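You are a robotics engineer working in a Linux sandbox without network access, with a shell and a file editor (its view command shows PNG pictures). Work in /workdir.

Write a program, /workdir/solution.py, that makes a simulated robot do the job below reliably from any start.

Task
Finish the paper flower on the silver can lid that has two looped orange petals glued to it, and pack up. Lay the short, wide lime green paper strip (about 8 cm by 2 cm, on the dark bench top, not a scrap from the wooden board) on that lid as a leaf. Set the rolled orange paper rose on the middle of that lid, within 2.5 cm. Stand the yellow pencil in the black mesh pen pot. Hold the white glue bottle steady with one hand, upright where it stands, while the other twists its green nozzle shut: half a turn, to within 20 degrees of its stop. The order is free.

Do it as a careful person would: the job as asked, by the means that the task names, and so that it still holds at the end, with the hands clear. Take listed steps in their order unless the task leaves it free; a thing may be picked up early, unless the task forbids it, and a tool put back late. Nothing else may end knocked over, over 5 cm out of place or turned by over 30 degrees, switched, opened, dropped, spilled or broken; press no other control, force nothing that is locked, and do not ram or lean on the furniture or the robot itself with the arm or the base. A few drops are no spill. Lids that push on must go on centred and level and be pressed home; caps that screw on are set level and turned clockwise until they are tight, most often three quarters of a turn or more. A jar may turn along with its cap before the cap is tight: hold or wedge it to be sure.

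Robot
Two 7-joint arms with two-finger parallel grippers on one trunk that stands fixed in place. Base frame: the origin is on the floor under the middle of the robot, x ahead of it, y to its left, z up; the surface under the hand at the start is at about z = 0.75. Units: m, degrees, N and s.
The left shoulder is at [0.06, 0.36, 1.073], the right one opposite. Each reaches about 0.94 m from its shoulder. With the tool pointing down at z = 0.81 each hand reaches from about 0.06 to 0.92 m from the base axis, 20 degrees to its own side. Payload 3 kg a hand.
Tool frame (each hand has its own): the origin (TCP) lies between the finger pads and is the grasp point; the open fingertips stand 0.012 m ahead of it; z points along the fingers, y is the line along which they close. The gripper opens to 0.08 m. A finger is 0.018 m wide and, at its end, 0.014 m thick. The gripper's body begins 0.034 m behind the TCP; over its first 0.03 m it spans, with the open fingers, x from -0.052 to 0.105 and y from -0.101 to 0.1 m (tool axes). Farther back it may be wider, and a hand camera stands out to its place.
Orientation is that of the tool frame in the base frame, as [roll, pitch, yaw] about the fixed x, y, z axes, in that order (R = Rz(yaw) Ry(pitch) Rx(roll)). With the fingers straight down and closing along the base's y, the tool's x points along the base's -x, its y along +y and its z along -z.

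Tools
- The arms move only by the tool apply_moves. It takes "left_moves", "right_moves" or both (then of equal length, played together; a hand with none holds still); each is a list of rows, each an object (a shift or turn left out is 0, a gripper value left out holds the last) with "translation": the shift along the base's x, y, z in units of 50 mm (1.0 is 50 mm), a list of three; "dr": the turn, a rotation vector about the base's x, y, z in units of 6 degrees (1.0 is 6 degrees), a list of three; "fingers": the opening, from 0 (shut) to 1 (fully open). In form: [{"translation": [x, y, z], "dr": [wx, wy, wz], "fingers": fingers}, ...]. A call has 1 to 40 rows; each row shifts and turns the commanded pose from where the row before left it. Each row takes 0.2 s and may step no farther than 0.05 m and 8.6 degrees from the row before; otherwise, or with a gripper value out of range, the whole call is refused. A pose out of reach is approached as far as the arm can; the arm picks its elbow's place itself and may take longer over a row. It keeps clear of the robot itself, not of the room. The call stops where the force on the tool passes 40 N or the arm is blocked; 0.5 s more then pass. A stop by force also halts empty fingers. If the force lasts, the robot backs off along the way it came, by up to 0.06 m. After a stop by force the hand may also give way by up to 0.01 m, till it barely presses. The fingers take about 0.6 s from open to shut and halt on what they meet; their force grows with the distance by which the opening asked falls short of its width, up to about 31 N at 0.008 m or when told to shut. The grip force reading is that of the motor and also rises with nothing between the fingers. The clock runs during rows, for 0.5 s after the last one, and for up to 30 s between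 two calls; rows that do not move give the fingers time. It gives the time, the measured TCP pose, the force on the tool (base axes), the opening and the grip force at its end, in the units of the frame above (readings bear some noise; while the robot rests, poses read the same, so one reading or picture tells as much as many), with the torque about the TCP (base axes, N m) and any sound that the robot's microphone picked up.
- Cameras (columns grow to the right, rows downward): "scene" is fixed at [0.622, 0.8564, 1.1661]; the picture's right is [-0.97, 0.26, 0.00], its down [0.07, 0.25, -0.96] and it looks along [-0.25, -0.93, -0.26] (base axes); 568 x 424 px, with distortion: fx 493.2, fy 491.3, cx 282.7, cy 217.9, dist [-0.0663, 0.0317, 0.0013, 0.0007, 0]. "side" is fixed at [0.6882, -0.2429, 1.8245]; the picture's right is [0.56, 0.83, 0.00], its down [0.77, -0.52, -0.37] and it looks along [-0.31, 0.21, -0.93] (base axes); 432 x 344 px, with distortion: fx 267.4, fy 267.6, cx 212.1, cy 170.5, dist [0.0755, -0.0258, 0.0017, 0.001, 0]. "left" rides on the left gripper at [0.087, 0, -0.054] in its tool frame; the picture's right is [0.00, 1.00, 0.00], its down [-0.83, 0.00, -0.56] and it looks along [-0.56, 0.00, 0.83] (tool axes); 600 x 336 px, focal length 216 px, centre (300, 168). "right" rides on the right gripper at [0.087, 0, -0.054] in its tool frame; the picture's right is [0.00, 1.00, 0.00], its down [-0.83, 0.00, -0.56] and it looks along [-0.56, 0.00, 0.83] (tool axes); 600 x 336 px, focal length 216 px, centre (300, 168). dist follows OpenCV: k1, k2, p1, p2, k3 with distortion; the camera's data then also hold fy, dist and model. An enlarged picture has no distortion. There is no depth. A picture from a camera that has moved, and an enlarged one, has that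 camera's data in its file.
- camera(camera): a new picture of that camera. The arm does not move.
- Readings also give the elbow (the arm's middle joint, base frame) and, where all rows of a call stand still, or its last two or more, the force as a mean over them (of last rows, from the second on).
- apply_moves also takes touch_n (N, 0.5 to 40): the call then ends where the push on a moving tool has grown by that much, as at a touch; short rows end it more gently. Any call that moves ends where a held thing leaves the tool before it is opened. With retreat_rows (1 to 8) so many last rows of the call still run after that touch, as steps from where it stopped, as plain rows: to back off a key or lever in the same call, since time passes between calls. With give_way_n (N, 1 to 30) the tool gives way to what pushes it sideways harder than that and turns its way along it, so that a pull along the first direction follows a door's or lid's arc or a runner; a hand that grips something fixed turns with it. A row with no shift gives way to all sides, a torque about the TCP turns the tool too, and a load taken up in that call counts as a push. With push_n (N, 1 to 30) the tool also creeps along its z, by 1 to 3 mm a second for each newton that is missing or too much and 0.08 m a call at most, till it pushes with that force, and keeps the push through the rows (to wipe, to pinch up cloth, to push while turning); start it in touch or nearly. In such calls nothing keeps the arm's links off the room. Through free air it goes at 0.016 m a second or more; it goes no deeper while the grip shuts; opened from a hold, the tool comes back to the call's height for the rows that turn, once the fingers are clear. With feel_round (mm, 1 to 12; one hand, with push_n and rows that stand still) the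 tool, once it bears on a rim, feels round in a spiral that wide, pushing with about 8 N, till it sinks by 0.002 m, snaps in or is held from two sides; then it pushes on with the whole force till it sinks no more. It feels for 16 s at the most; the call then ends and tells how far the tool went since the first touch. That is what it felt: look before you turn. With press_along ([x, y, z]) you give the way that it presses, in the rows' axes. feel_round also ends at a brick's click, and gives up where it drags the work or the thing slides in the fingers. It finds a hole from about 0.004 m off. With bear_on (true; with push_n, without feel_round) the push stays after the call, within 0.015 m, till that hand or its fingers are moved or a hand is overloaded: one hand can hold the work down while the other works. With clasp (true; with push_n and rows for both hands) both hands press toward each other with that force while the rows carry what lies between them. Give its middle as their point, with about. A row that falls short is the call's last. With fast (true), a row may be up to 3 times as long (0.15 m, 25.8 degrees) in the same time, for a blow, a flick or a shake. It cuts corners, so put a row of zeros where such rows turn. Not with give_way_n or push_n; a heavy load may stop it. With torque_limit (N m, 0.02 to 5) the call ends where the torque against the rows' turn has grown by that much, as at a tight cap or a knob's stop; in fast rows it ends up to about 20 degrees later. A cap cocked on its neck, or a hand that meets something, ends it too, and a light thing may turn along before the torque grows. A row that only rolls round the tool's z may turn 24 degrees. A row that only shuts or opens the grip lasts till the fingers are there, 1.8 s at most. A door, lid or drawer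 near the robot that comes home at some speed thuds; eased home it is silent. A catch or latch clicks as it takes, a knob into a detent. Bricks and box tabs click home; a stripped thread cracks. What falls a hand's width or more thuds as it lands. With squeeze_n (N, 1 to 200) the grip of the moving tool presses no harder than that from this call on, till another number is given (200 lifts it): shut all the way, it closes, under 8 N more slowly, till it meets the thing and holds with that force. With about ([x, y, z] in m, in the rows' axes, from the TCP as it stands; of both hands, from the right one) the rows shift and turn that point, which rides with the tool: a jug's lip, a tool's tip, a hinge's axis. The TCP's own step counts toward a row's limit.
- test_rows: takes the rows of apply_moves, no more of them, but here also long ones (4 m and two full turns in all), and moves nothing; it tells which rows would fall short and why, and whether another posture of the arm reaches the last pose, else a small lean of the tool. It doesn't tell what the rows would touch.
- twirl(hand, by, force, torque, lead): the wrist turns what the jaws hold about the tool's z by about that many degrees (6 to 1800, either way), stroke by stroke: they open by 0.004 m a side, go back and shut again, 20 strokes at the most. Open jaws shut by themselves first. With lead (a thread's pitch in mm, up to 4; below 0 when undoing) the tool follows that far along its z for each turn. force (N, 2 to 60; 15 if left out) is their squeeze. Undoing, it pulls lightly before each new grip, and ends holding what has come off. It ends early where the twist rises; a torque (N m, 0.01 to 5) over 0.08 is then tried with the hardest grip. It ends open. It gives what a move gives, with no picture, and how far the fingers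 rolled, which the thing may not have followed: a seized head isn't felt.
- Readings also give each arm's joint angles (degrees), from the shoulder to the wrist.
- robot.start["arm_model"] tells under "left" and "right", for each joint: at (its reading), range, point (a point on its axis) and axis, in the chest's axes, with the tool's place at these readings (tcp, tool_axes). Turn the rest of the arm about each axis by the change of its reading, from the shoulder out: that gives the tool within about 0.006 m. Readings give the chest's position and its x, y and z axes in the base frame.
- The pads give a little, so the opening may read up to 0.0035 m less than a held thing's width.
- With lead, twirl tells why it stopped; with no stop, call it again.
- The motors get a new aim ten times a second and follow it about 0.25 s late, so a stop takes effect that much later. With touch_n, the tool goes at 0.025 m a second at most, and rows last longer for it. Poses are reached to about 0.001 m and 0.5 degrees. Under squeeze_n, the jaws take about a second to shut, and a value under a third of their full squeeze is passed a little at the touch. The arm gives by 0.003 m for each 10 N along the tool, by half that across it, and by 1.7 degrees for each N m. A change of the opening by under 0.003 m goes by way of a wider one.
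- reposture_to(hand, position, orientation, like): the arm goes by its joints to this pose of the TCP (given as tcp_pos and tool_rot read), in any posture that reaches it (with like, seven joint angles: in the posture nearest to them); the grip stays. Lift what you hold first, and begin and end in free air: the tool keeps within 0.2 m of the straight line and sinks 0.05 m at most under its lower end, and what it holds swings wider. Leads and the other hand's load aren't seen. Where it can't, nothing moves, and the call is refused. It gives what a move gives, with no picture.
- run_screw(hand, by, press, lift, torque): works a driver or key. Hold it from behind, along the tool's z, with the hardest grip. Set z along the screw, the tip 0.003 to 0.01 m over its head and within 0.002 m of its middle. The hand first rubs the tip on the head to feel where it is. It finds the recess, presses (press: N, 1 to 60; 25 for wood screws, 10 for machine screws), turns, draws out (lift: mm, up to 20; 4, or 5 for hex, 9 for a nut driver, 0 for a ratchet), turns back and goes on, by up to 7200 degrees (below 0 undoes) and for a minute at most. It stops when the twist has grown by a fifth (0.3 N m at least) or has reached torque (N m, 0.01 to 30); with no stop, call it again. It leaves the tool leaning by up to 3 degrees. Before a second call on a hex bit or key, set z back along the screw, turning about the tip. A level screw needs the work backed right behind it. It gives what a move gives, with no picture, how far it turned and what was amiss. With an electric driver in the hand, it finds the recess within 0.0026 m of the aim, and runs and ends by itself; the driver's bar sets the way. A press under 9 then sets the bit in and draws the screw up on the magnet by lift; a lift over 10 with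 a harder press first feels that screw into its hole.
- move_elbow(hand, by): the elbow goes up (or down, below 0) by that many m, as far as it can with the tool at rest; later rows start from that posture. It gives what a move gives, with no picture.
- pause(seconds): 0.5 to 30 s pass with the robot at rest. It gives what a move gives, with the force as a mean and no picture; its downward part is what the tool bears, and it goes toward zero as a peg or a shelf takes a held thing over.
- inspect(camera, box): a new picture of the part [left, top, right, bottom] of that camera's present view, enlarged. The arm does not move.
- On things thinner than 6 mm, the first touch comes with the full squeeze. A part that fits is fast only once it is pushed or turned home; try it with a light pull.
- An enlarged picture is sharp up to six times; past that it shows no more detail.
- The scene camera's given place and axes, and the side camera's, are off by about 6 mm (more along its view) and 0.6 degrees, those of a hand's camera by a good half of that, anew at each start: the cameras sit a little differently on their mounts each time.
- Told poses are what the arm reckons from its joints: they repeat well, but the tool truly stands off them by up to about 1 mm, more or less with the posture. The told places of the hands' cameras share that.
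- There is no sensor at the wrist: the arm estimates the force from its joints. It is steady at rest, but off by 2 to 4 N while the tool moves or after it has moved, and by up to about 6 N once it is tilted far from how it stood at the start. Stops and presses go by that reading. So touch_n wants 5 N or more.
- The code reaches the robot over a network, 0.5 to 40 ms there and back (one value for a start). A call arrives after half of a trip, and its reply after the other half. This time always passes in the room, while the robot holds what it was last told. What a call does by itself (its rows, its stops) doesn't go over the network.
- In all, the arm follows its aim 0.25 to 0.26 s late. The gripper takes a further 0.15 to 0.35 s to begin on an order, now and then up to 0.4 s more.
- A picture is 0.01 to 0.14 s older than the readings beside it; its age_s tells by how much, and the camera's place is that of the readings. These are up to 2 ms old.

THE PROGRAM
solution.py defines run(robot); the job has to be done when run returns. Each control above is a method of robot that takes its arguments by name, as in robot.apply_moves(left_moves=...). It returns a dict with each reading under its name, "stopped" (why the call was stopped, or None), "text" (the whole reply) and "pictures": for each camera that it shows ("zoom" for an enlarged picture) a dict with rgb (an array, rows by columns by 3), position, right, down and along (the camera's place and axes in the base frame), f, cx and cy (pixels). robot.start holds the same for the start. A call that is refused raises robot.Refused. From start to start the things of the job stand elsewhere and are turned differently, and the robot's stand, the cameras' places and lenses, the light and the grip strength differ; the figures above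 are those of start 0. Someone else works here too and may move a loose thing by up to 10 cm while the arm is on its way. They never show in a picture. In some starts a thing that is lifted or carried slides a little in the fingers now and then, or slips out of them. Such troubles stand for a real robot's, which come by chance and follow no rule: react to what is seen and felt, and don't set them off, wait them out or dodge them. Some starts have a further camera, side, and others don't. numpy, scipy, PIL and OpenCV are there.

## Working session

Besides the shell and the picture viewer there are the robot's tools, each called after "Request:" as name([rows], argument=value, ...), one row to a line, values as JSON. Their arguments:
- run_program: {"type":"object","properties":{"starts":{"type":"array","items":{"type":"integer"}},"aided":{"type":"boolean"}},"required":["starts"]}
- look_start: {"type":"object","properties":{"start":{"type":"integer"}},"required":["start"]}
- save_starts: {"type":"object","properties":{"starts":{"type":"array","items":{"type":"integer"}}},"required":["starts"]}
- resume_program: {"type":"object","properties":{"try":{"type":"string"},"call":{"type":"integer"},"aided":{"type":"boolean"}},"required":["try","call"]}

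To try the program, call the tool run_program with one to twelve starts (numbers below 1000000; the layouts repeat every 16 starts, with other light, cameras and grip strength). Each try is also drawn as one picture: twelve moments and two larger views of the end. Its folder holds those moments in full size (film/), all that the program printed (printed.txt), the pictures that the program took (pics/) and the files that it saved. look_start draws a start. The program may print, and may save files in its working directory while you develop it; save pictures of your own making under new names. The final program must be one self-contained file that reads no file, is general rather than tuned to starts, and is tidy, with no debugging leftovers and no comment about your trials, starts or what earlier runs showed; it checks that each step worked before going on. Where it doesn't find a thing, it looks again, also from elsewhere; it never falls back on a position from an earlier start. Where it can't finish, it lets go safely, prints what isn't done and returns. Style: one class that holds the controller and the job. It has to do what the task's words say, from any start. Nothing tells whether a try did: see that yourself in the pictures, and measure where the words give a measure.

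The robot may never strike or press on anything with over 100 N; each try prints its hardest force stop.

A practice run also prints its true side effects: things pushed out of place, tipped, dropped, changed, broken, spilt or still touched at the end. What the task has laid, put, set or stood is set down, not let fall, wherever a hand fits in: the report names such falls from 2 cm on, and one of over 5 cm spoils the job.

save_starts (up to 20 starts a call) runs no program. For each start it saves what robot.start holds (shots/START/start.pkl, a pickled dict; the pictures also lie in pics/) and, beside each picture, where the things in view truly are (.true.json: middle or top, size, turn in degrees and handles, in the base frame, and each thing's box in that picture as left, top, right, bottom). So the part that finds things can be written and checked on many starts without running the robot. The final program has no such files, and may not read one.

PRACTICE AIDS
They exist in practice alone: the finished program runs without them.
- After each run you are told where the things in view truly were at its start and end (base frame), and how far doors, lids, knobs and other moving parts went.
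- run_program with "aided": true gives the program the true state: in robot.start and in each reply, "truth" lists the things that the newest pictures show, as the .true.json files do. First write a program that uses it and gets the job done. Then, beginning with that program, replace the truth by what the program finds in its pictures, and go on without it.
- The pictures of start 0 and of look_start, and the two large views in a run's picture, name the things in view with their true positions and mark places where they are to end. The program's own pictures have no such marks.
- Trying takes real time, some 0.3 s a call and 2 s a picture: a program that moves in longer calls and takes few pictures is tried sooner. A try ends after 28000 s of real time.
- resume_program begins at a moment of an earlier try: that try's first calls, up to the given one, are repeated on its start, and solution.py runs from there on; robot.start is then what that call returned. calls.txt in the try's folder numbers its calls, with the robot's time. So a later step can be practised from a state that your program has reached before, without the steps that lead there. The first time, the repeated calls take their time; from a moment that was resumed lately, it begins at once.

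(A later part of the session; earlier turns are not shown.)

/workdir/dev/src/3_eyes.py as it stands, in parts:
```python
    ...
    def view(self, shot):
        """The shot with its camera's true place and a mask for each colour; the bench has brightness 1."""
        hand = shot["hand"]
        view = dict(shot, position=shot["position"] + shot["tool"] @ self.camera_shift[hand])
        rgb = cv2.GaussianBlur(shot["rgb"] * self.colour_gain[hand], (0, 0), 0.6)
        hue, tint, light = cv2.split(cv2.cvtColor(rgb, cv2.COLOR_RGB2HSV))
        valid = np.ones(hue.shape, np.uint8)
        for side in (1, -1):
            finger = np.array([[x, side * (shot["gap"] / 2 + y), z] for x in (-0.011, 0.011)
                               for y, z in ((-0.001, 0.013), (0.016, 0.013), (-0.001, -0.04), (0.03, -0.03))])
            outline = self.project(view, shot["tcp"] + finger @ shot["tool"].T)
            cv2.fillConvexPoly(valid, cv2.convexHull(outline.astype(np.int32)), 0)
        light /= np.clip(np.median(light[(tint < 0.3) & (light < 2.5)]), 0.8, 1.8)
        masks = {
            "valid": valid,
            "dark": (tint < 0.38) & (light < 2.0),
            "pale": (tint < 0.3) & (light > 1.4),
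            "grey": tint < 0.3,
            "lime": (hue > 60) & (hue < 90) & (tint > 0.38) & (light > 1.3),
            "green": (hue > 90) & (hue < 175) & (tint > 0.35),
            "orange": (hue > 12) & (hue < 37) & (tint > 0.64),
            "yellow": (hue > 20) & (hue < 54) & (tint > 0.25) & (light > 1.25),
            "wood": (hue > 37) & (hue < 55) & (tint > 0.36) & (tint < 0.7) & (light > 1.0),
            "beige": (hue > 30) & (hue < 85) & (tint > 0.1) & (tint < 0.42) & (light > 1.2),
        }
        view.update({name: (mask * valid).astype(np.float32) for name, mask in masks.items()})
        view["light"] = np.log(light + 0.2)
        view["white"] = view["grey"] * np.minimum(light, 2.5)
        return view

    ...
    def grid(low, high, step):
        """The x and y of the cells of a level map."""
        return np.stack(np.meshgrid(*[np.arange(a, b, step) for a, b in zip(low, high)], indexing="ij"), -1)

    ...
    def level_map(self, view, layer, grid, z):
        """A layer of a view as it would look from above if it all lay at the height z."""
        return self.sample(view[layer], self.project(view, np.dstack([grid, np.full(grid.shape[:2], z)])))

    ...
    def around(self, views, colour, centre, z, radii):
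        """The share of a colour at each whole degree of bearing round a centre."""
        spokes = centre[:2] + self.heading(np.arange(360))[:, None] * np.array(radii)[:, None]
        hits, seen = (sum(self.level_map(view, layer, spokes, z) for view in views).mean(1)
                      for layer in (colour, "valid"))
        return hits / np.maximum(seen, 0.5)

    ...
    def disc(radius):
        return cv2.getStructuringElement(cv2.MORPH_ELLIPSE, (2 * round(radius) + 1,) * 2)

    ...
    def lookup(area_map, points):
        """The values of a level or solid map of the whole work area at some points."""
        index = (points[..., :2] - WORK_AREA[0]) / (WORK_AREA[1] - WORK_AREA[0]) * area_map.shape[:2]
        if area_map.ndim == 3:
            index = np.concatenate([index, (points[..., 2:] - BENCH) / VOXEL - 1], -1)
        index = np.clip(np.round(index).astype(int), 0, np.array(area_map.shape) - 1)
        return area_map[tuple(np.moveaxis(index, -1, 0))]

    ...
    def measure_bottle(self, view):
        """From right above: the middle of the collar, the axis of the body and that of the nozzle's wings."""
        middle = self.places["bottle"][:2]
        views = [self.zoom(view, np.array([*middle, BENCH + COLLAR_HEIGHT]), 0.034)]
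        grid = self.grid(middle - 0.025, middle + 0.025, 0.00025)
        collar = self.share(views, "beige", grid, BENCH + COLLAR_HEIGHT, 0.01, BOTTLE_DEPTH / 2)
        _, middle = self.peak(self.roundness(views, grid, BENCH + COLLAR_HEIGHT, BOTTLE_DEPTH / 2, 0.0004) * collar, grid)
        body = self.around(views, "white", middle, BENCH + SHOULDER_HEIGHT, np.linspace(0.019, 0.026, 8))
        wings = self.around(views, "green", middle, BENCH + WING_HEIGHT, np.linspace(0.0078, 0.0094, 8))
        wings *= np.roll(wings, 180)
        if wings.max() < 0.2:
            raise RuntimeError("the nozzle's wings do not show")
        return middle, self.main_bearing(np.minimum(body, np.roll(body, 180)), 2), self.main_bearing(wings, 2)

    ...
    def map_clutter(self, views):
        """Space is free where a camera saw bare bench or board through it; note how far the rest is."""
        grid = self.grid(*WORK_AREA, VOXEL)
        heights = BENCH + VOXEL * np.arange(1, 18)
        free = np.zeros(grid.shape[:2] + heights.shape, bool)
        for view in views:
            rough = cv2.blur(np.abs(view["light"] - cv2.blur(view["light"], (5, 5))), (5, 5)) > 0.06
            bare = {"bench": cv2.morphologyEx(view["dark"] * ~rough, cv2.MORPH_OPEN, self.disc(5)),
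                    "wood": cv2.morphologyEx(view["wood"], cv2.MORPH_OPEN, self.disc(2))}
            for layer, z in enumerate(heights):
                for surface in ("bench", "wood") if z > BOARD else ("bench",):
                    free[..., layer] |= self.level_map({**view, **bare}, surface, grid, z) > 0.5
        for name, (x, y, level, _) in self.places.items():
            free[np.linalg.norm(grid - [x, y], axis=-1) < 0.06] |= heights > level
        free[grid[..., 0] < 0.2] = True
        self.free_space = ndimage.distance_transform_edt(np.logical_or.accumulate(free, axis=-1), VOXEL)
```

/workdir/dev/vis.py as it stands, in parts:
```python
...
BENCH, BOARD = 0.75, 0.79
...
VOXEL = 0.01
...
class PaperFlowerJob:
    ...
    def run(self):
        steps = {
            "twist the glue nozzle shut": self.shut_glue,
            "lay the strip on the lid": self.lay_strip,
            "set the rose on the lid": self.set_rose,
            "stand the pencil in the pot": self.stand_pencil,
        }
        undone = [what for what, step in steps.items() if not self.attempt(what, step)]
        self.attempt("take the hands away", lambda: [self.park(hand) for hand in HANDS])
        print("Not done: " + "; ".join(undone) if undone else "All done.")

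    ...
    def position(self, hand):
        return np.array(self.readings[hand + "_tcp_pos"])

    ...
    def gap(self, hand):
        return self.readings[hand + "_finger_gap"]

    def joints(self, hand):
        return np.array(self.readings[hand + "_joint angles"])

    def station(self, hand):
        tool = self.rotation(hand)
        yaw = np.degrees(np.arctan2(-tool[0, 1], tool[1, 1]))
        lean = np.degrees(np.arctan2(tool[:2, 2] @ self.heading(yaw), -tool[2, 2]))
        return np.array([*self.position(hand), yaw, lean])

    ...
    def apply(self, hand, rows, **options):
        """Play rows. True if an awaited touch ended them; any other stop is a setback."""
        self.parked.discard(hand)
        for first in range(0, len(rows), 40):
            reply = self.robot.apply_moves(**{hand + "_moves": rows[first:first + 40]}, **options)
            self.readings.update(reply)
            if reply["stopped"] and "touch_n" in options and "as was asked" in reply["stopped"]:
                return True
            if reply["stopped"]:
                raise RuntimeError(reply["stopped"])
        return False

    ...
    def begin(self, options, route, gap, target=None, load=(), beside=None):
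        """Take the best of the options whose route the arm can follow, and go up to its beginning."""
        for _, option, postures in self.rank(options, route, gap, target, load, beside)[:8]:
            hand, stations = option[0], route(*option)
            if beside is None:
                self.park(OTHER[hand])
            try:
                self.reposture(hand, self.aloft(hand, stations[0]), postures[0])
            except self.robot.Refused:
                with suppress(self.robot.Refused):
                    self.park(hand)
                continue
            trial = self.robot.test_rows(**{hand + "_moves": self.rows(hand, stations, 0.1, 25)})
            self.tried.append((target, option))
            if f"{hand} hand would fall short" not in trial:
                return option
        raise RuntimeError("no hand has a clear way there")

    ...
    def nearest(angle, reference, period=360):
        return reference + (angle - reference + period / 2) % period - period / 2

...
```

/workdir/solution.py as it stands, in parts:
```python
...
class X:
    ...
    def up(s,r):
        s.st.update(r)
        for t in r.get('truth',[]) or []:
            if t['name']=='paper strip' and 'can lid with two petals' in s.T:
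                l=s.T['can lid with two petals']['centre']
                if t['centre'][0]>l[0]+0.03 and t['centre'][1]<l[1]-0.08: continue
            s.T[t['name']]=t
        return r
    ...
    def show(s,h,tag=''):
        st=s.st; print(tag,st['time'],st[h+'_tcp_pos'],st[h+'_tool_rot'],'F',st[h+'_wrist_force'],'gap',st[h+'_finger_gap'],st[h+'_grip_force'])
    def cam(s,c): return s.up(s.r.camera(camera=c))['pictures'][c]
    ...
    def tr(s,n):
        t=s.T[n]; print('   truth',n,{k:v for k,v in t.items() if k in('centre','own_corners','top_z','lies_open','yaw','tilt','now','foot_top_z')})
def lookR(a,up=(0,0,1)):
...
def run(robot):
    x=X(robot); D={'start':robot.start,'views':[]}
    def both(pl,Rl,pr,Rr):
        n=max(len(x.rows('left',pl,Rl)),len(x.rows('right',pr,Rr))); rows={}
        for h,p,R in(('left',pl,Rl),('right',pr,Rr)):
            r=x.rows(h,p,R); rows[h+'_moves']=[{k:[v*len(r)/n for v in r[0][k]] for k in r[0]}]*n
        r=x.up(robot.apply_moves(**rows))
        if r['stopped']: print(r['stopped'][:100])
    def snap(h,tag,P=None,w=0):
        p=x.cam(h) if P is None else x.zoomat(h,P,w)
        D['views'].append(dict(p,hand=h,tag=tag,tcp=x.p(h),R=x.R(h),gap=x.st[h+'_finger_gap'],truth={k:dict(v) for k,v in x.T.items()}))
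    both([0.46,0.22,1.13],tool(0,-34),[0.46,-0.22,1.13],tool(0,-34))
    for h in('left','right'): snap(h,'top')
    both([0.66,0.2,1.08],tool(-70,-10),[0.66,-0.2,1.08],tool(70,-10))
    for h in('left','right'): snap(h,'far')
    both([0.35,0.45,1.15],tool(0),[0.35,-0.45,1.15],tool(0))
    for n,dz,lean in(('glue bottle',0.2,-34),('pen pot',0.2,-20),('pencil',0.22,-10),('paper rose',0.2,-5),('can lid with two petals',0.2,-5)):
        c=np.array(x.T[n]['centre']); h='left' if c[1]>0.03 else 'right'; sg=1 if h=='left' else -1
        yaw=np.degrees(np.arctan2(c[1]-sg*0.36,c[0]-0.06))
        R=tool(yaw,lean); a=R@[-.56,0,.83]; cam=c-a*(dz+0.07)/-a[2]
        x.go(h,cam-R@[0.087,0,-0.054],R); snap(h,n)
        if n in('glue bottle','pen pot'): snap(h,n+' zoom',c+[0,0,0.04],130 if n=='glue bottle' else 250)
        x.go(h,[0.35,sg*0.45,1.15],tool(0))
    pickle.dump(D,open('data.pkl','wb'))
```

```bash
        return np.array([(x, side * (gap / 2 + y), z) for x in (-0.009, 0.009) for side in (1, -1)
                         for y, z in ((0, FINGERTIP), (0.014, FINGERTIP), (0.026, -0.025))])

    def placed(self, points, stations):
        """Points of the tool frame in the base frame, for each station."""
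        return stations[..., None, :3] + points @ np.swapaxes(self.orientation(stations), -1, -2)

    def solids(self):
        """Upright cylinders around the known things: name, middle, radius and top."""
        shapes = {
            "bottle": [(-0.013, 0.015, 0.1), (0.013, 0.015, 0.1), (0, BOTTLE_DEPTH / 2, BOTTLE_HEIGHT)],
            "pot": [(0, POT_RADIUS + 0.001, POT_HEIGHT)],
            "rose": [(0, ROSE_RADIUS, ROSE_HEIGHT)],
            "lid": [(0.045, 0.02, 0.026)],
            "pencil": [(along, 0.005, 2 * PENCIL_RADIUS) for along in np.linspace(-0.08, 0.08, 11)],
        }
        for name, (x, y, level, direction) in self.places.items():
            for along, radius, height in shapes.get(name, ()):
                yield name, [x, y] + along * self.heading(direction), radius, level + height

    def room(self, points, ignore=()):
        """How far each point is from the bench and the known things."""
        room = np.full(points.shape[:-1], 1.0) if "bench" in ignore else points[..., 2] - BENCH
        for name, middle, radius, top in self.solids():
            if name not in ignore:
                aside = np.hypot(points[..., 0] - middle[0], points[..., 1] - middle[1]) - radius
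                room = np.minimum(room, np.hypot(np.maximum(aside, 0), np.maximum(points[..., 2] - top, 0)))
        return room

    def clutter_room(self, points):
        """How far each point is from whatever else may stand about."""
        if self.free_space is None:
            return points[..., 2] - BENCH
        top = BENCH + VOXEL * self.free_space.shape[2]
        return self.lookup(self.free_space, points) + np.maximum(points[..., 2] - top, 0)

    @staticmethod
    def shortfall(value, ample):
        return np.maximum(1 - value / ample, 0) ** 2

    def hand_cost(self, path, gap, target, load):
        body = self.placed(self.hand_points(), path)
        ends = self.placed(np.array([*self.finger_points(gap), *load]), path)
        goal = ("pot",) if len(load) else ()
        room = min(self.room(body).min() + 0.002, self.room(ends, ("bench", target, *goal)).min() + 0.002)
        if room < 0.005:
            return np.inf
        ends[..., 2] = np.maximum(ends[..., 2], BOARD + 0.05)
        clutter = self.shortfall(self.clutter_room(np.concatenate([body, ends], 1)), 0.03).sum(1)
        return 4 * self.shortfall(room, 0.025) + 0.2 * clutter.max() + 0.2 * clutter.mean()

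    def arm_costs(self, hand, paths, beside):
        """Follow each path from a random posture: what that costs, and the postures on the way."""
        low, high = np.transpose(self.robot.start["arm_model"][hand]["range"])
        low[3] = 30
        postures = EASY_POSTURE + self.random.normal(size=(len(paths), 7)) * [35, 25, 35, 20, 70, 40, 80]
        postures, _ = self.solve(hand, paths[:, 0], np.clip(postures, low, high), 40)
        way, costs = [], np.zeros(len(paths))
        for stations in paths.transpose(1, 0, 2):
            postures, error = self.solve(hand, stations, postures, 4)
            balls = self.arm_points(hand, postures)
            room = self.room(balls).min(1) - ARM_RADIUS
            if beside is not None:
                other = self.arm_points(OTHER[hand], beside[None])[0]
                apart = np.linalg.norm(balls[:, :, None] - other, axis=-1).min((1, 2))
                room = np.minimum(room, apart - 2 * ARM_RADIUS)
            cost = (4 * self.shortfall(np.minimum(postures - low, high - postures).min(1), 35)
                    + 4 * self.shortfall(room, 0.06)
                    + 4 * self.shortfall(self.clutter_room(balls).min(1), ARM_RADIUS + 0.04)
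                    + np.mean(((postures - EASY_POSTURE)[:, :6] / 70) ** 2, axis=1))
            costs = np.maximum(costs, np.where((error < 0.003) & (room > 0), cost, np.inf))
            way.append(postures)
        return costs, np.stack(way, 1)

    def rank(self, options, route, gap, target=None, load=(), beside=None, each=2):
        """The options that can be carried out, cheapest first: cost, option and the postures on its way."""
        options, ranked = list(options), []
        for hand in HANDS:
            ways = []
            for option in options:
                if option[0] == hand:
                    stations = np.array(route(*option), float)
                    stations = [self.aloft(hand, stations[0]), *stations]
                    path = np.concatenate([np.linspace(a, b, 8) for a, b in zip(stations, stations[1:])])
                    cost = (self.hand_cost(path, gap, target, load) + self.tried.count((target, option))
                            + 0.5 * np.linalg.norm(np.diff(path[8:], axis=0) / [1, 1, 1, 300, 300], axis=1).sum())
                    if np.isfinite(cost):
                        ways.append((cost, option, path))
            ways = sorted(ways, key=lambda way: way[0])[:30]
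            if ways:
                seeds = max(8, 60 // len(ways))
                costs, postures = self.arm_costs(hand, np.repeat([way[2] for way in ways], seeds, 0), beside)
                for index, (cost, option, _) in enumerate(ways):
                    for seed in index * seeds + np.argsort(costs[index * seeds:(index + 1) * seeds])[:each]:
                        if np.isfinite(costs[seed]):
                            ranked.append((cost + costs[seed], option, postures[seed]))
        return sorted(ranked, key=lambda entry: entry[0])
E
cat > dev/src/4_tail.py <<'E'


def run(robot):
    PaperFlowerJob(robot).run()
E
python - <<'E'
p='/workdir/dev/src/0_head.py'; s=open(p).read()
s=s.replace('from itertools import product','from contextlib import suppress\nfrom itertools import product').replace('OPEN = 0.08\n','OPEN = 0.08\nARM_RADIUS = 0.06\n')
open(p,'w').write(s)
p='/workdir/dev/src/1_job.py'; s=open(p).read()
s=s.replace('self.relative_to("lid", stations[6], route(*option)[6])','route(*option)[6]')
open(p,'w').write(s)
E
cat dev/src/*.py > dev/vis.py; wc -l dev/vis.py
cat > dev/tv2.py <<'E'
import sys; sys.path.insert(0,'dev'); from tv import *
out=[]
for f in sorted(glob.glob('runs/009*/data.pkl')):
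    J,V,T=load(f); V0=[J.view(s) for s in J.first_shots]; J.map_board(V0+V[:4]); t0=time.time()
    ok=[J.update(n,V[:4]) for n in N]; t1=time.time(); J.map_clutter(V0+V[:4])
    z=[v for v in V if v['tag']=='glue bottle zoom'][0]; J.zoom=lambda *a: z
    m,ax,w=J.measure_bottle(z); t=T['glue bottle']; J.places['bottle'][3]=ax
    print(f,all(ok),(m-t['centre'][:2])*1000,round(J.nearest(ax-t['yaw'],0,180),1),round(J.nearest(w-t['yaw'],0,180),1),round(t1-t0,1),round(time.time()-t1,1))
    t0=time.time(); R=J.rank(list(product(HANDS,(0,90,180,270))),J.holding,OPEN,'bottle',each=1)
    for c,o,q in R:
        r=J.rank([(OTHER[o[0]],o[1],fl) for fl in(0,180)],J.twisting,0.034,'bottle',beside=q[-1],each=1)
        print('   ',o,round(c,1),q[-1].round().astype(int),[(round(float(a),1),b[2]) for a,b,_ in r])
    print('   t',round(time.time()-t0,1),'pinch room',round(J.room_to_pinch(J.places['strip']),3))
    H=(J.free_space==0).sum(2); im=cv2.applyColorMap((H*15).astype(np.uint8),cv2.COLORMAP_JET); im=cv2.resize(im,None,fx=4,fy=4,interpolation=0)
    b=cv2.resize(J.board.astype(np.uint8),im.shape[1::-1],interpolation=0); im[cv2.morphologyEx(b,cv2.MORPH_GRADIENT,np.ones((2,2)))>0]=255
    for n,p in J.places.items(): cv2.putText(im,n[:3],(int((p[1]+.66)*400)-8,int((p[0]-.12)*400)+3),0,.4,(255,255,255),1)
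    out.append(im)
cv2.imwrite('/tmp/a.png',np.vstack([np.hstack(out[:3]),np.hstack(out[3:])]))
E
python dev/tv2.py
```

```text
1079 dev/vis.py
runs/009_start17/data.pkl True [-0.   1.3] -14.3 -0.4 2.4 0.1
    ('left', 90) 4.4 [ 34  54  13  96 -13 117   3] []
    ('right', 90) 4.5 [ 11  48  28 117  74  67  22] [(3.0, 0), (4.7, 180)]
    ('left', 0) 5.3 [ 59  36  12 137 -74  93  -6] [(1.9, 180)]
    ('right', 0) 6.2 [ -43  -68  123  133 -130   42   34] [(3.0, 180), (3.1, 0)]
    ('left', 180) 6.7 [ -1  41  15 126  45  87  17] [(2.2, 180), (3.9, 0)]
   t 1.1 pinch room 0.049
runs/009_start19/data.pkl True [-1.  1.] 8.6 -0.6 2.1 0.1
    ('left', 90) 4.7 [ 73  47  19 114 -71 104 -14] [(4.6, 180)]
    ('right', 180) 5.9 [ 10  31  11 154  85  78  -3] []
   t 0.6 pinch room 0.049
runs/009_start20/data.pkl True [-0.5  0.2] -12.8 -0.6 2.2 0.1
    ('right', 270) 4.8 [ 41  33   6 143 -93  87  -4] []
    ('left', 270) 6.7 [ -77  -60  138  108 -144   47   18] [(3.0, 0), (3.1, 180)]
    ('right', 180) 9.5 [ 29  54   1  92 -21 116 -11] []
    ('left', 180) 9.5 [21 66 26 80 65 72 41] [(3.5, 0), (6.7, 180)]
    ('right', 90) 40.8 [-10  47   9 110  36  99  19] [(3.0, 180)]
   t 1.1 pinch room 0.0
runs/009_start24/data.pkl True [0.7 0.5] -3.6 -0.2 2.2 0.1
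    ('left', 0) 6.1 [ 51  49  -2 105 -87  83 -26] [(2.3, 180), (4.0, 0)]
   t 0.4 pinch room 0.049
runs/009_start30/data.pkl True [0.2 0.5] 0.6 -0.5 2.3 0.1
    ('left', 90) 4.9 [  42   44    1  115 -121   73  -18] [(2.1, 0)]
    ('right', 90) 5.9 [ -93  -62  134  109 -131   42   13] [(1.8, 0), (1.8, 180)]
    ('left', 0) 7.0 [ -4  48  21 112 105  62  16] [(1.8, 0)]
   t 0.8 pinch room 0.049
runs/009_start31/data.pkl True [-0.   0.3] 4.2 1.2 2.1 0.1
    ('right', 0) 4.7 [ 60  54   6  95 -65 102 -26] [(1.8, 180), (4.4, 0)]
    ('left', 0) 6.0 [-21  47  42 145 145  67 -25] [(1.8, 0), (3.3, 180)]
    ('left', 270) 9.7 [  2  54  21 100  45  90  31] [(1.8, 0)]
   t 0.7 pinch room 0.04
```

View /tmp/a.png

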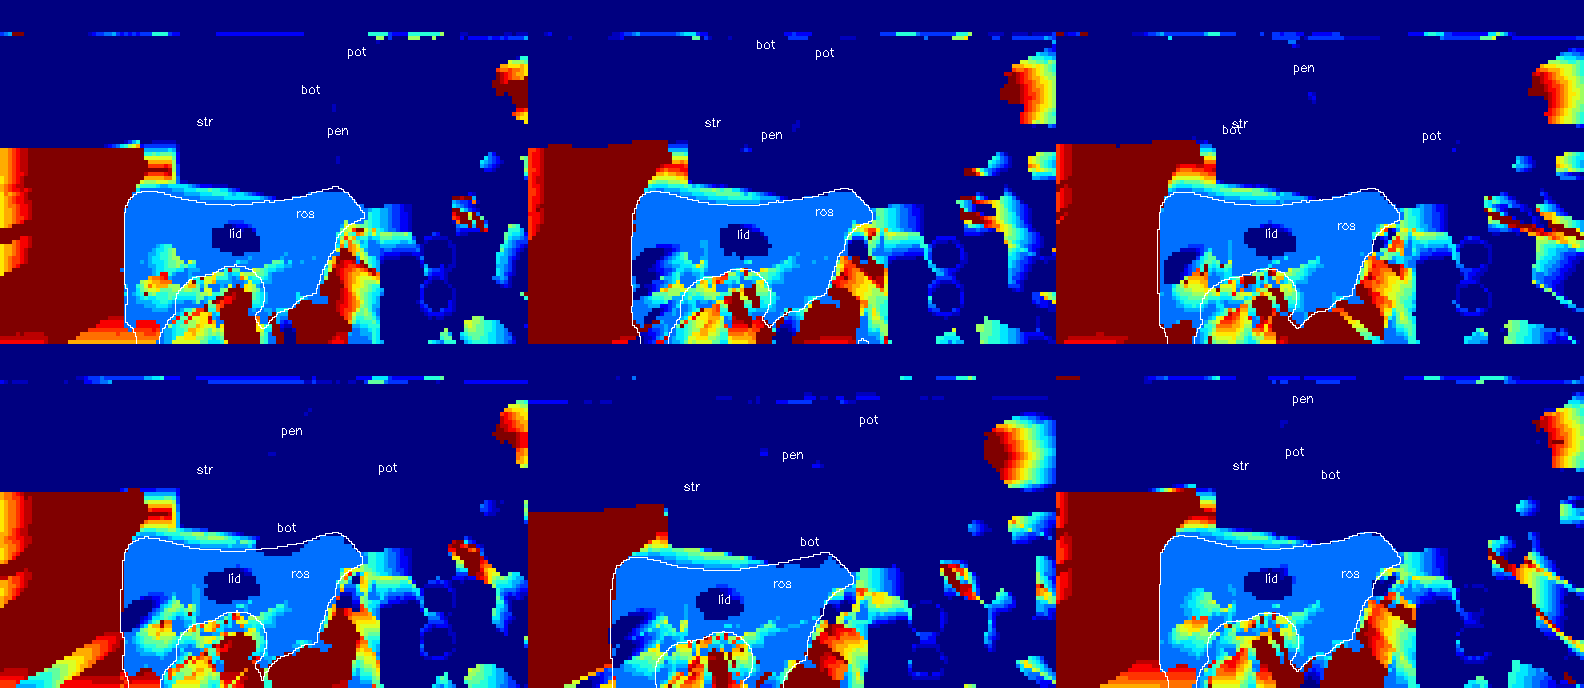

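```bash
cd /workdir && python - <<'E'
p='dev/src/3_eyes.py'; s=open(p).read()
s=s.replace('''        view["white"] = view["grey"] * np.minimum(light, 2.5)
''','')
s=s.replace('self.around(views, "white", middle','self.around(views, "pale", middle')
a=s.index('            bare = {"bench"'); b=s.index('        self.free_space = ndimage')
s=s[:a]+'''            for surface, size, top in ((view["dark"] * ~rough, 5, BENCH), (view["wood"], 2, BOARD),
                                       (view["pale"], 18, BENCH + 0.015)):
                bare = dict(view, bare=cv2.morphologyEx(surface, cv2.MORPH_OPEN, self.disc(size)))
                for layer in np.flatnonzero(heights > top):
                    free[..., layer] |= self.level_map(bare, "bare", grid, heights[layer]) > 0.5
        for x, y, _, _ in self.places.values():
            free[np.linalg.norm(grid - [x, y], axis=-1) < 0.06] = True
        free[grid[..., 0] < 0.24] = True
        free[self.lookup(self.board, grid)] &= heights > BOARD + VOXEL / 2
'''+s[b:]
s=s.replace('"""Space is free where a camera saw bare bench or board through it; note how far the rest is."""','"""Space is free where a camera saw bare bench, board or cloth through it; note how far the rest is."""')
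open(p,'w').write(s)
E
cat > dev/hook.py <<'E'


import pickle, time, traceback
np.set_printoptions(precision=3, suppress=True, linewidth=220)
NAMES=dict(lid='can lid with two petals',rose='paper rose',strip='paper strip',pencil='pencil',pot='pen pot',bottle='glue bottle',nozzle='glue nozzle')
class Spy:
    def __init__(s,robot):
        s.r=robot; s.start=robot.start; s.Refused=robot.Refused; s.T={}; s.n=0; s.f=open('log.txt','w'); s.t=0; s.note(robot.start)
    def log(s,*a): print(f'[{s.n} t{s.t:.0f}]',*a,file=s.f,flush=True)
    def note(s,r):
        s.t=r.get('time',s.t); L=s.T.get(NAMES['lid'])
        for t in r.get('truth') or []:
            if t['name']=='paper strip':
                c=np.array(t.get('own_corners',[[0,0,0]]*4)); e=sorted(np.linalg.norm(c-np.roll(c,1,0),axis=1))
                if L and t['centre'][0]>L['centre'][0]+0.03 and t['centre'][1]<L['centre'][1]-0.08: continue
            s.T[t['name']]=t
    def __getattr__(s,k):
        def f(**a):
            s.n+=1
            try: r=getattr(s.r,k)(**a)
            except s.r.Refused as e: s.log('REFUSED',k,str(e)[:200]); raise
            s.note(r)
            if r.get('stopped') and 'as was asked' not in r['stopped']: s.log('STOP',k,r['stopped'][:300])
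            if k=='test_rows' and any('short' in x for x in r): s.log('SHORT',r['text'][:300].replace('\n',' '))
            for key in r:
                if 'sound' in key or 'micro' in key: s.log('SOUND',r[key])
            return r
        return f
class Dev(PaperFlowerJob):
    def __init__(s,robot):
        super().__init__(robot); s.shots=[]
    def shot(s,hand,picture=None):
        x=super().shot(hand,picture)
        if hasattr(s,'shots'): s.shots.append(dict(x,n=s.robot.n,truth=dict(s.robot.T),places={k:v.copy() for k,v in s.places.items()}))
        return x
    def update(s,name,views,near=None):
        F=getattr(PaperFlowerJob,'find_'+name); box={}
        def g(v,gr): box['r']=F(s,v,gr); return box['r']
        setattr(s,'find_'+name,g); ok=super().update(name,views,near); sc,p=box['r']; t=s.robot.T.get(NAMES[name])
        e='' if t is None or p is None else f"err {np.round((p[:2]-t['centre'][:2])*1000,1)} "+' '.join(f'{k} {t[k]}' for k in('tilt','lies_open') if t.get(k))
        s.robot.log('see',name,ok,f'{sc:.2f}',p,e); return ok
    def begin(s,options,route,gap,target=None,load=(),beside=None):
        o=super().begin(options,route,gap,target,load,beside); s.robot.log('begin',target,o,s.joints(o[0]).round().astype(int),'cost',s.best); return o
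    def rank(s,*a,**k):
        r=super().rank(*a,**k); s.best=(round(float(r[0][0]),1),len(r)) if r else None; return r
    def grip(s,hand,force):
        g=super().grip(hand,force); s.robot.log('grip',hand,g,s.readings[hand+'_grip_force'],s.station(hand),s.readings[hand+'_wrist_force']); return g
    def lower(s,hand,station,beyond=0.0):
        r=super().lower(hand,station,beyond); s.robot.log('lower',r,f'dz {1000*(s.position(hand)[2]-station[2]):.1f} gap',s.gap(hand),s.readings[hand+'_wrist_force']); return r
    def read_nozzle(s,view,held=False):
        super().read_nozzle(view,held); T=s.robot.T; b=T.get('glue bottle'); p=s.places['bottle']
        s.robot.log('nozzle',f'{s.nozzle_turn:.0f}','' if not b else f"true {180-T.get('glue nozzle',{}).get('now',-1):.0f} err {np.round((p[:2]-b['centre'][:2])*1000,1)} axis {s.nearest(p[3]-b['yaw'],0,180):.0f} yaw {b['yaw']} tilt {b['tilt']}")
    def let_go(s):
        s.robot.log('SETBACK',traceback.format_exc(limit=-3).strip().split('\n')[-1][:200],[f.name for f in traceback.extract_tb(__import__('sys').exc_info()[2])]); super().let_go()
    def attempt(s,what,step):
        if ONLY and not any(w in what for w in ONLY): return True
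        s.robot.log('==',what); return super().attempt(what,step)
ONLY=()
def run(robot):
    J=Dev(Spy(robot))
    try: J.run()
    finally:
        J.robot.log('end cpu',round(time.process_time())); pickle.dump(dict(start=robot.start,shots=J.shots),open('shots.pkl','wb'))
E
cat > mk.sh <<'E'
#!/bin/sh
cd /workdir; cat dev/src/*.py > dev/vis.py
if [ "$1" = final ]; then cp dev/vis.py solution.py; else cat dev/vis.py dev/hook.py > solution.py; [ -n "$1" ] && echo "ONLY=$1" >> solution.py; fi
python -m py_compile solution.py && rm -rf __pycache__
E
chmod +x mk.sh; ./mk.sh; python dev/tv2.py | grep -v "^   t" | cut -c1-110 | head -24
```

```text
runs/009_start17/data.pkl True [-0.   1.3] 0.2 -0.4 2.6 0.3
    ('left', 90) 4.4 [ 27  54  14  95  -4 116   9] []
    ('right', 90) 4.5 [ 12  53  28 108  57  75  30] [(3.1, 0), (4.4, 180)]
    ('left', 0) 4.6 [ 56  39  13 129 -63  97  -8] [(2.6, 180)]
    ('left', 180) 7.4 [ -2  37  12 134  58  82  12] [(3.6, 180), (3.9, 0)]
runs/009_start19/data.pkl True [-1.  1.] -0.8 -0.6 2.4 0.3
    ('left', 90) 4.7 [ 74  44  19 121 -78 100 -14] [(4.5, 180)]
runs/009_start20/data.pkl True [-0.5  0.2] -0.5 -0.6 2.4 0.3
    ('right', 270) 5.1 [  50   31   -2  149 -104   83    1] []
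    ('right', 0) 5.4 [-21  31  11 152 108  79  -4] [(3.7, 0)]
    ('left', 270) 5.7 [ -72  -65  132  104 -121   38    6] [(2.6, 180), (2.6, 0)]
    ('right', 180) 6.3 [ 30  52   5  98 -31 112 -12] []
    ('left', 180) 6.5 [16 62 32 91 75 59 34] [(2.6, 0)]
    ('right', 90) 14.8 [ -8  51  10 103  27 105  19] [(2.0, 180)]
runs/009_start24/data.pkl True [0.7 0.5] 0.2 -0.2 2.3 0.3
    ('left', 0) 6.6 [ 52  50  -2 103 -83  85 -27] [(2.3, 180), (4.6, 0)]
runs/009_start30/data.pkl True [0.2 0.5] -0.4 -0.5 2.3 0.3
    ('left', 90) 4.9 [  42   44    1  116 -122   73  -18] [(2.1, 0)]
    ('right', 90) 5.9 [ -92  -62  133  109 -130   42   12] [(1.8, 0), (1.8, 180)]
    ('left', 0) 7.5 [ -5  48  21 112 103  63  17] [(1.8, 0)]
runs/009_start31/data.pkl True [-0.   0.3] 1.1 1.2 2.3 0.3
    ('right', 0) 4.7 [ 64  55   1  92 -60 102 -27] [(1.8, 180), (5.0, 0)]
    ('left', 0) 5.7 [-17  44  39 144 142  67 -21] [(1.8, 0), (3.6, 180)]
    ('left', 270) 10.0 [ 2 56 22 98 42 92 32] [(1.8, 0), (3.4, 180)]
```

Request:
run_program(starts=[5,1], aided=true)

```text
start 5: the program ran to its end; ended at 198 s after 129 calls; force stops 0; side effects: none; picture: runs/011_start5/film.png
truly, at the start (base frame, m): paper strip middle [0.48, -0.15, 0.75], its own corners [[0.439, -0.139, 0.75], [0.438, -0.159, 0.75], [0.521, -0.161, 0.75], [0.522, -0.142, 0.75]], 100% lying open; can lid with two petals middle [0.759, -0.069, 0.791], turned -90.0 degrees; paper rose middle [0.717, 0.041, 0.801], turned -18.0 degrees; pencil middle [0.349, -0.005, 0.753], turned 121.0 degrees; pen pot middle [0.382, 0.156, 0.799], turned -142.0 degrees; glue bottle middle [0.522, -0.021, 0.808], turned 34.0 degrees; glue nozzle middle [0.522, -0.021, 0.879], turned to 180.0 degrees (shut 0.0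, open 180.0); glue bottle collar middle [0.522, -0.021, 0.861], turned 34.0 degrees; tassel stand middle [0.772, 0.217, 0.838], turned -90.0 degrees; paper scrap middle [0.724, 0.25, 0.79], its own corners [[0.714, 0.256, 0.79], [0.719, 0.244, 0.79], [0.729, 0.236, 0.79], [0.733, 0.262, 0.79]], 100% lying open; paper scrap middle [0.742, 0.225, 0.79], its own corners [[0.734, 0.261, 0.79], [0.723, 0.191, 0.79], [0.748, 0.183, 0.79], [0.764, 0.266, 0.79]], 100% lying open; hot glue stick middle [0.631, 0.488, 0.884], slid to 0.0 (shut 0.0, open 0.044); glue gun switch middle [0.671, 0.495, 0.907], slid to 0.0 (shut 0.0, open 0.012)
truly, at the end (base frame, m): paper strip middle [0.728, -0.084, 0.794], its own corners [[0.727, -0.049, 0.793], [0.709, -0.055, 0.791], [0.729, -0.118, 0.79], [0.747, -0.112, 0.792]], 90% lying open; can lid with two petals middle [0.76, -0.069, 0.791], turned -90.0 degrees; paper rose middle [0.76, -0.067, 0.803], turned -21.0 degrees; pencil middle [0.379, 0.171, 0.824], turned -81.0 degrees; pen pot middle [0.382, 0.156, 0.799], turned -142.0 degrees; glue bottle middle [0.522, -0.021, 0.808], turned 34.0 degrees; glue nozzle middle [0.522, -0.021, 0.879], turned to 0.0 degrees (shut 0.0, open 180.0)
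truly, parts that move: glue nozzle turns from 0 (shut) to 180 (open) degrees: 180 at the start, -0 to 180 on the way, 0 at the end; hot glue stick slides from 0 (shut) to 44 (open) mm: 0 at the start, 0 to 0 on the way, 0 at the end; glue gun switch slides from 0 (shut) to 12 (open) mm: 0 at the start, 0 to 0 on the way, 0 at the end
All done.

start 1: the program ran to its end; ended at 432 s after 296 calls; force stops 0; side effects: none; picture: runs/011_start1/film.png
truly, at the start (base frame, m): paper strip middle [0.43, -0.15, 0.75], its own corners [[0.389, -0.139, 0.75], [0.388, -0.158, 0.75], [0.471, -0.161, 0.75], [0.472, -0.142, 0.75]], 100% lying open; can lid with two petals middle [0.71, -0.069, 0.791], turned -90.0 degrees; paper rose middle [0.658, 0.1, 0.801], turned 75.0 degrees; pencil middle [0.45, 0.176, 0.753], turned 3.0 degrees; pen pot middle [0.251, 0.227, 0.799], turned 166.0 degrees; glue bottle middle [0.347, 0.111, 0.808], turned 52.0 degrees; glue nozzle middle [0.347, 0.111, 0.879], turned to 180.0 degrees (shut 0.0, open 180.0); hot glue stick middle [0.581, 0.488, 0.884], slid to 0.0 (shut 0.0, open 0.044); glue gun switch middle [0.62, 0.495, 0.907], slid to 0.0 (shut 0.0, open 0.012); glue gun middle [0.671, 0.504, 0.838], turned 10.0 degrees; glue gun trigger middle [0.666, 0.503, 0.849], slid to -0.0 (shut 0.0, open 0.01); glue bottle collar middle [0.347, 0.111, 0.861], turned 52.0 degrees; paper scrap middle [0.674, 0.25, 0.79], its own corners [[0.664, 0.257, 0.79], [0.669, 0.244, 0.79], [0.679, 0.236, 0.79], [0.683, 0.262, 0.79]], 100% lying open; tassel stand middle [0.722, 0.217, 0.838], turned -90.0 degrees; battery pack middle [0.65, 0.5, 0.761], turned 10.0 degrees
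truly, at the end (base frame, m): paper strip middle [0.435, -0.145, 0.752], its own corners [[0.424, -0.116, 0.75], [0.409, -0.127, 0.75], [0.446, -0.174, 0.75], [0.461, -0.161, 0.751]], 80% lying open; can lid with two petals middle [0.71, -0.069, 0.791], turned -90.0 degrees; paper rose middle [0.711, -0.068, 0.803], turned 72.0 degrees; pencil middle [0.238, 0.232, 0.823], turned 154.0 degrees; pen pot middle [0.251, 0.227, 0.799], turned 166.0 degrees; glue bottle middle [0.346, 0.111, 0.808], turned 52.0 degrees; glue nozzle middle [0.346, 0.111, 0.879], turned to 0.0 degrees (shut 0.0, open 180.0); hot glue stick middle [0.581, 0.488, 0.884], slid to 0.0 (shut 0.0, open 0.044); water bowl middle [0.34, 0.66, 0.778], turned -90.0 degrees
truly, parts that move: glue nozzle turns from 0 (shut) to 180 (open) degrees: 180 at the start, -0 to 180 on the way, 0 at the end; hot glue stick slides from 0 (shut) to 44 (open) mm: 0 at the start, 0 to 0 on the way, 0 at the end; glue gun switch slides from 0 (shut) to 12 (open) mm: 0 at the start, 0 to 0 on the way, 0 at the end; glue gun trigger slides from 0 (shut) to 10 (open) mm: -0 at the start, -0 to -0 on the way, -0 at the end
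Could not yet lay the strip on the lid: the lid is not where it was
Could not yet lay the strip on the lid: the lid is not where it was
Could not yet lay the strip on the lid: the strip is not where it was
Could not yet lay the strip on the lid: the strip is not where it was
Could not yet lay the strip on the lid: the strip is not where it was
Could not yet lay the strip on the lid: the strip is not where it was
Could not yet lay the strip on the lid: the strip is not where it was
Could not yet lay the strip on the lid: the strip is not where it was
Not done: lay the strip on the lid
```

```bash
cd /workdir && cut -c1-170 runs/011_start5/log.txt; echo; grep -A28 "== lay" runs/011_start1/log.txt | cut -c1-170
```

```text
[0 t0] == twist the glue nozzle shut
[3 t4] begin None ('left',) [ 12  -2   2 111   8 104  15] cost (0.2, 2)
[10 t14] begin None ('right',) [ 12  -2   3 111   8 104  14] cost (0.2, 2)
[14 t18] see lid True 0.84 [ 0.756 -0.068  0.79  19.698] err [-3.  1.] 
[14 t18] see rose True 0.79 [0.716 0.042 0.79  0.   ] err [-1.  1.] 
[14 t18] see strip True 0.79 [  0.481  -0.151   0.75  178.152] err [ 1.1 -0.8] lies_open 1.0
[14 t18] see pencil True 1.00 [  0.348   0.001   0.75  -59.016] err [-0.5  6. ] 
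[14 t18] see pot True 1.15 [0.382 0.158 0.75  0.   ] err [0. 2.] 
[14 t18] see bottle True 0.95 [ 0.522 -0.022  0.75   0.   ] err [ 0. -1.] 
[16 t25] begin None ('right', 330) [22 14  6 98 11 76 54] cost (0.1, 47)
[18 t26] see bottle True 0.86 [ 0.522 -0.02   0.75   0.   ] err [0. 1.] 
[19 t26] nozzle 0 true 0 err [0.5 1. ] axis 1 yaw 34.0 tilt 0
[23 t34] begin bottle ('left', 0) [ 61  18   5 113 -79  95 -48] cost (5.2, 2)
[27 t41] begin bottle ('right', 0, 180) [21 22 18 86 -6 87  5] cost (1.8, 2)
[29 t43] see bottle True 0.82 [ 0.521 -0.019  0.75  34.576] err [-0.5  2. ] 
[30 t43] nozzle -0 true 0 err [-0.   1.3] axis 0 yaw 34.0 tilt 0
[32 t50] grip left 0.0271 13.2 [   0.52    -0.022    0.807 -145.41   -83.903] [-1.0, -0.3, -2.2]
[33 t50] see bottle True 0.71 [ 0.522 -0.019  0.75  34.314] err [-0.   2.3] 
[34 t50] nozzle 0 true 0 err [-0.3  1.8] axis 0 yaw 34.0 tilt 0
[37 t56] grip right 0.0152 9.3 [ 0.522 -0.02   0.884 81.     0.2  ] [0.7, 1.8, -1.1]
[41 t64] see bottle True 0.64 [ 0.522 -0.017  0.75  34.314] err [-0.3  3.8] 
[42 t64] nozzle 92 true 93 err [0.2 0.8] axis 0 yaw 34.0 tilt 0
[45 t71] grip right 0.0145 6.6 [ 0.521 -0.018  0.885 81.2    0.1  ] [1.9, 0.3, 0.7]
[49 t79] see bottle True 0.72 [ 0.522 -0.017  0.75  34.314] err [0.2 3.8] 
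[50 t79] nozzle 180 true 180 err [-0.  2.] axis 0 yaw 34.0 tilt 0
[53 t81] see bottle True 0.79 [ 0.522 -0.018  0.75  34.314] err [-0.  3.] 
[54 t81] nozzle 180 true 180 err [0.2 2. ] axis 0 yaw 34.0 tilt 0
[57 t88] == lay the strip on the lid
[60 t94] begin strip ('right', -90, 0.94) [ 14 -14  12 132   3  61 -64] cost (1.1, 8)
[62 t95] see strip True 0.82 [  0.479  -0.147   0.75  177.797] err [-0.6  2.6] lies_open 1.0
[64 t98] see strip True 0.87 [  0.48   -0.149   0.75  177.955] err [-0.   1.1] lies_open 1.0
[66 t102] lower True dz 1.0 gap 0.0194 [2.1, 0.3, 0.1]
[68 t108] grip right 0.0015 17.7 [ 0.481 -0.148  0.763 87.8    0.1  ] [1.0, 0.7, 4.4]
[71 t114] see lid True 0.97 [ 0.759 -0.067  0.79  17.584] err [0. 2.] 
[74 t119] lower True dz 0.6 gap 0.0015 [-0.3, 0.0, 1.4]
[79 t124] see lid True 0.86 [ 0.759 -0.068  0.79  18.802] err [-1.  1.] 
[79 t124] see strip True 0.68 [  0.735  -0.079   0.79  111.448] err [0.7 0.9] lies_open 0.9
[79 t124] == set the rose on the lid
[82 t128] begin rose ('right', 20, 0.87) [ 24  12   9 102  -2  66  13] cost (1.6, 48)
[84 t131] see rose True 0.99 [0.719 0.042 0.79  0.   ] err [2. 1.] 
[86 t132] see rose True 0.95 [0.717 0.041 0.79  0.   ] err [0. 0.] 
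[88 t138] grip right 0.0521 5.5 [ 0.716  0.041  0.806 19.902  0.3  ] [0.1, 0.3, 2.2]
[91 t141] see lid True 0.90 [ 0.759 -0.067  0.79  18.059] err [-1.  2.] 
[94 t145] lower False dz -0.1 gap 0.0521 [-0.1, 1.1, -0.5]
[98 t149] see lid True 0.80 [ 0.759 -0.068  0.79  18.647] err [-1.  1.] 
[98 t149] see rose True 0.78 [ 0.761 -0.067  0.79   0.   ] err [1. 0.] 
[98 t149] == stand the pencil in the pot
[102 t160] begin pencil ('left', 180, 150) [  34    1   18  114   -2   77 -186] cost (1.8, 14)
[104 t161] see pencil True 0.98 [  0.348   0.      0.75  -59.091] err [-1.5  5.4] 
[106 t163] see pencil True 0.93 [  0.346   0.003   0.75  -59.096] err [-3.2  7.7] 
[108 t166] lower True dz 0.0 gap 0.0297 [0.7, 1.1, -1.7]
[110 t169] grip left 0.0055 27.9 [  0.374  -0.045   0.765 120.916  12.101] [0.6, -0.9, 1.2]
[113 t178] see pot True 1.10 [0.382 0.157 0.75  0.   ] err [0. 1.] 
[116 t184] lower False dz 0.1 gap 0.0055 [1.3, -1.7, -2.0]
[121 t190] begin None ('left', 330) [ 12  -9  18 124   3  78  -1] cost (0.0, 46)
[123 t192] see pot True 0.81 [0.382 0.159 0.75  0.   ] err [0. 3.] 
[127 t195] == take the hands away
[129 t198] end cpu 11

[58 t87] == lay the strip on the lid
[61 t93] begin strip ('left', 90, 0.87) [ 12  17  46 101 -13  67 -29] cost (1.0, 16)
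[63 t95] see strip True 0.79 [  0.429  -0.152   0.75  178.939] err [-0.9 -2. ] lies_open 1.0
[65 t98] see strip True 0.85 [  0.43   -0.152   0.75  178.431] err [-0.3 -1.6] lies_open 1.0
[67 t101] lower True dz 0.8 gap 0.0206 [0.4, -0.6, 0.4]
[69 t108] grip left 0.0019 1.6 [  0.43   -0.152   0.763 -91.499   0.3  ] [1.0, -3.4, 4.3]
[72 t114] see lid False 0.28 [ 0.603  0.04   0.79  33.424] err [-107.  109.] 
[72 t114] SETBACK RuntimeError: the lid is not where it was ['attempt', 'lay_strip', 'aim_at', 'confirm']
[75 t122] lower False dz 0.1 gap 0.0019 [1.4, -1.0, 0.7]
[80 t129] begin None ('left',) [  7  -2   8 111   9 104  14] cost (0.2, 2)
[87 t138] begin None ('right',) [ 12  -2   3 110   9 105  14] cost (0.2, 2)
[91 t142] see lid True 0.79 [ 0.708 -0.072  0.79  22.207] err [-2. -3.] 
[91 t142] see strip True 0.75 [  0.434  -0.145   0.75  135.   ] err [-0.5 -0.5] lies_open 0.97
[93 t146] begin strip ('right', -90, 0.87) [ 16 -21  13 139   5  62 -20] cost (0.9, 14)
[95 t147] see strip True 0.76 [  0.435  -0.144   0.75  135.   ] err [0.5 0.5] lies_open 0.97
[97 t149] see strip True 0.65 [  0.436  -0.142   0.75  135.   ] err [2.  1.5] lies_open 0.97
[99 t152] lower True dz 1.0 gap 0.0199 [1.0, -0.4, -0.7]
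[101 t159] grip right 0.0019 6.9 [ 0.436 -0.141  0.763 45.1    0.1  ] [0.8, -0.8, 1.8]
[104 t164] see lid False 0.26 [ 0.601  0.048  0.79  29.283] err [-109.  117.] 
[104 t164] SETBACK RuntimeError: the lid is not where it was ['attempt', 'lay_strip', 'aim_at', 'confirm']
[107 t171] lower False dz 0.0 gap 0.0019 [1.0, -0.3, 0.1]
[113 t179] begin None ('left',) [ 11  -2   4 111   9 104  15] cost (1.2, 2)
[120 t188] begin None ('right',) [ 11  -2   4 111   8 105  14] cost (1.2, 2)
[124 t192] see lid True 0.77 [ 0.706 -0.072  0.79  22.148] err [-4. -3.] 
[124 t192] see strip True 0.62 [  0.433  -0.145   0.75  130.236] err [-1.9  0.3] lies_open 0.8
[127 t200] begin strip ('left', -90, 0.87) [ 67  13 -14 101   3  67  92] cost (1.0, 12)
[129 t201] see strip True 0.60 [  0.437  -0.145   0.75  130.101] err [1.8 0.1] lies_open 0.8
[131 t203] see strip False 0.40 [  0.439  -0.142   0.75  128.66 ] err [4.4 2.9] lies_open 0.8
[131 t203] SETBACK RuntimeError: the strip is not where it was ['attempt', 'lay_strip', 'approach', 'confirm']
```

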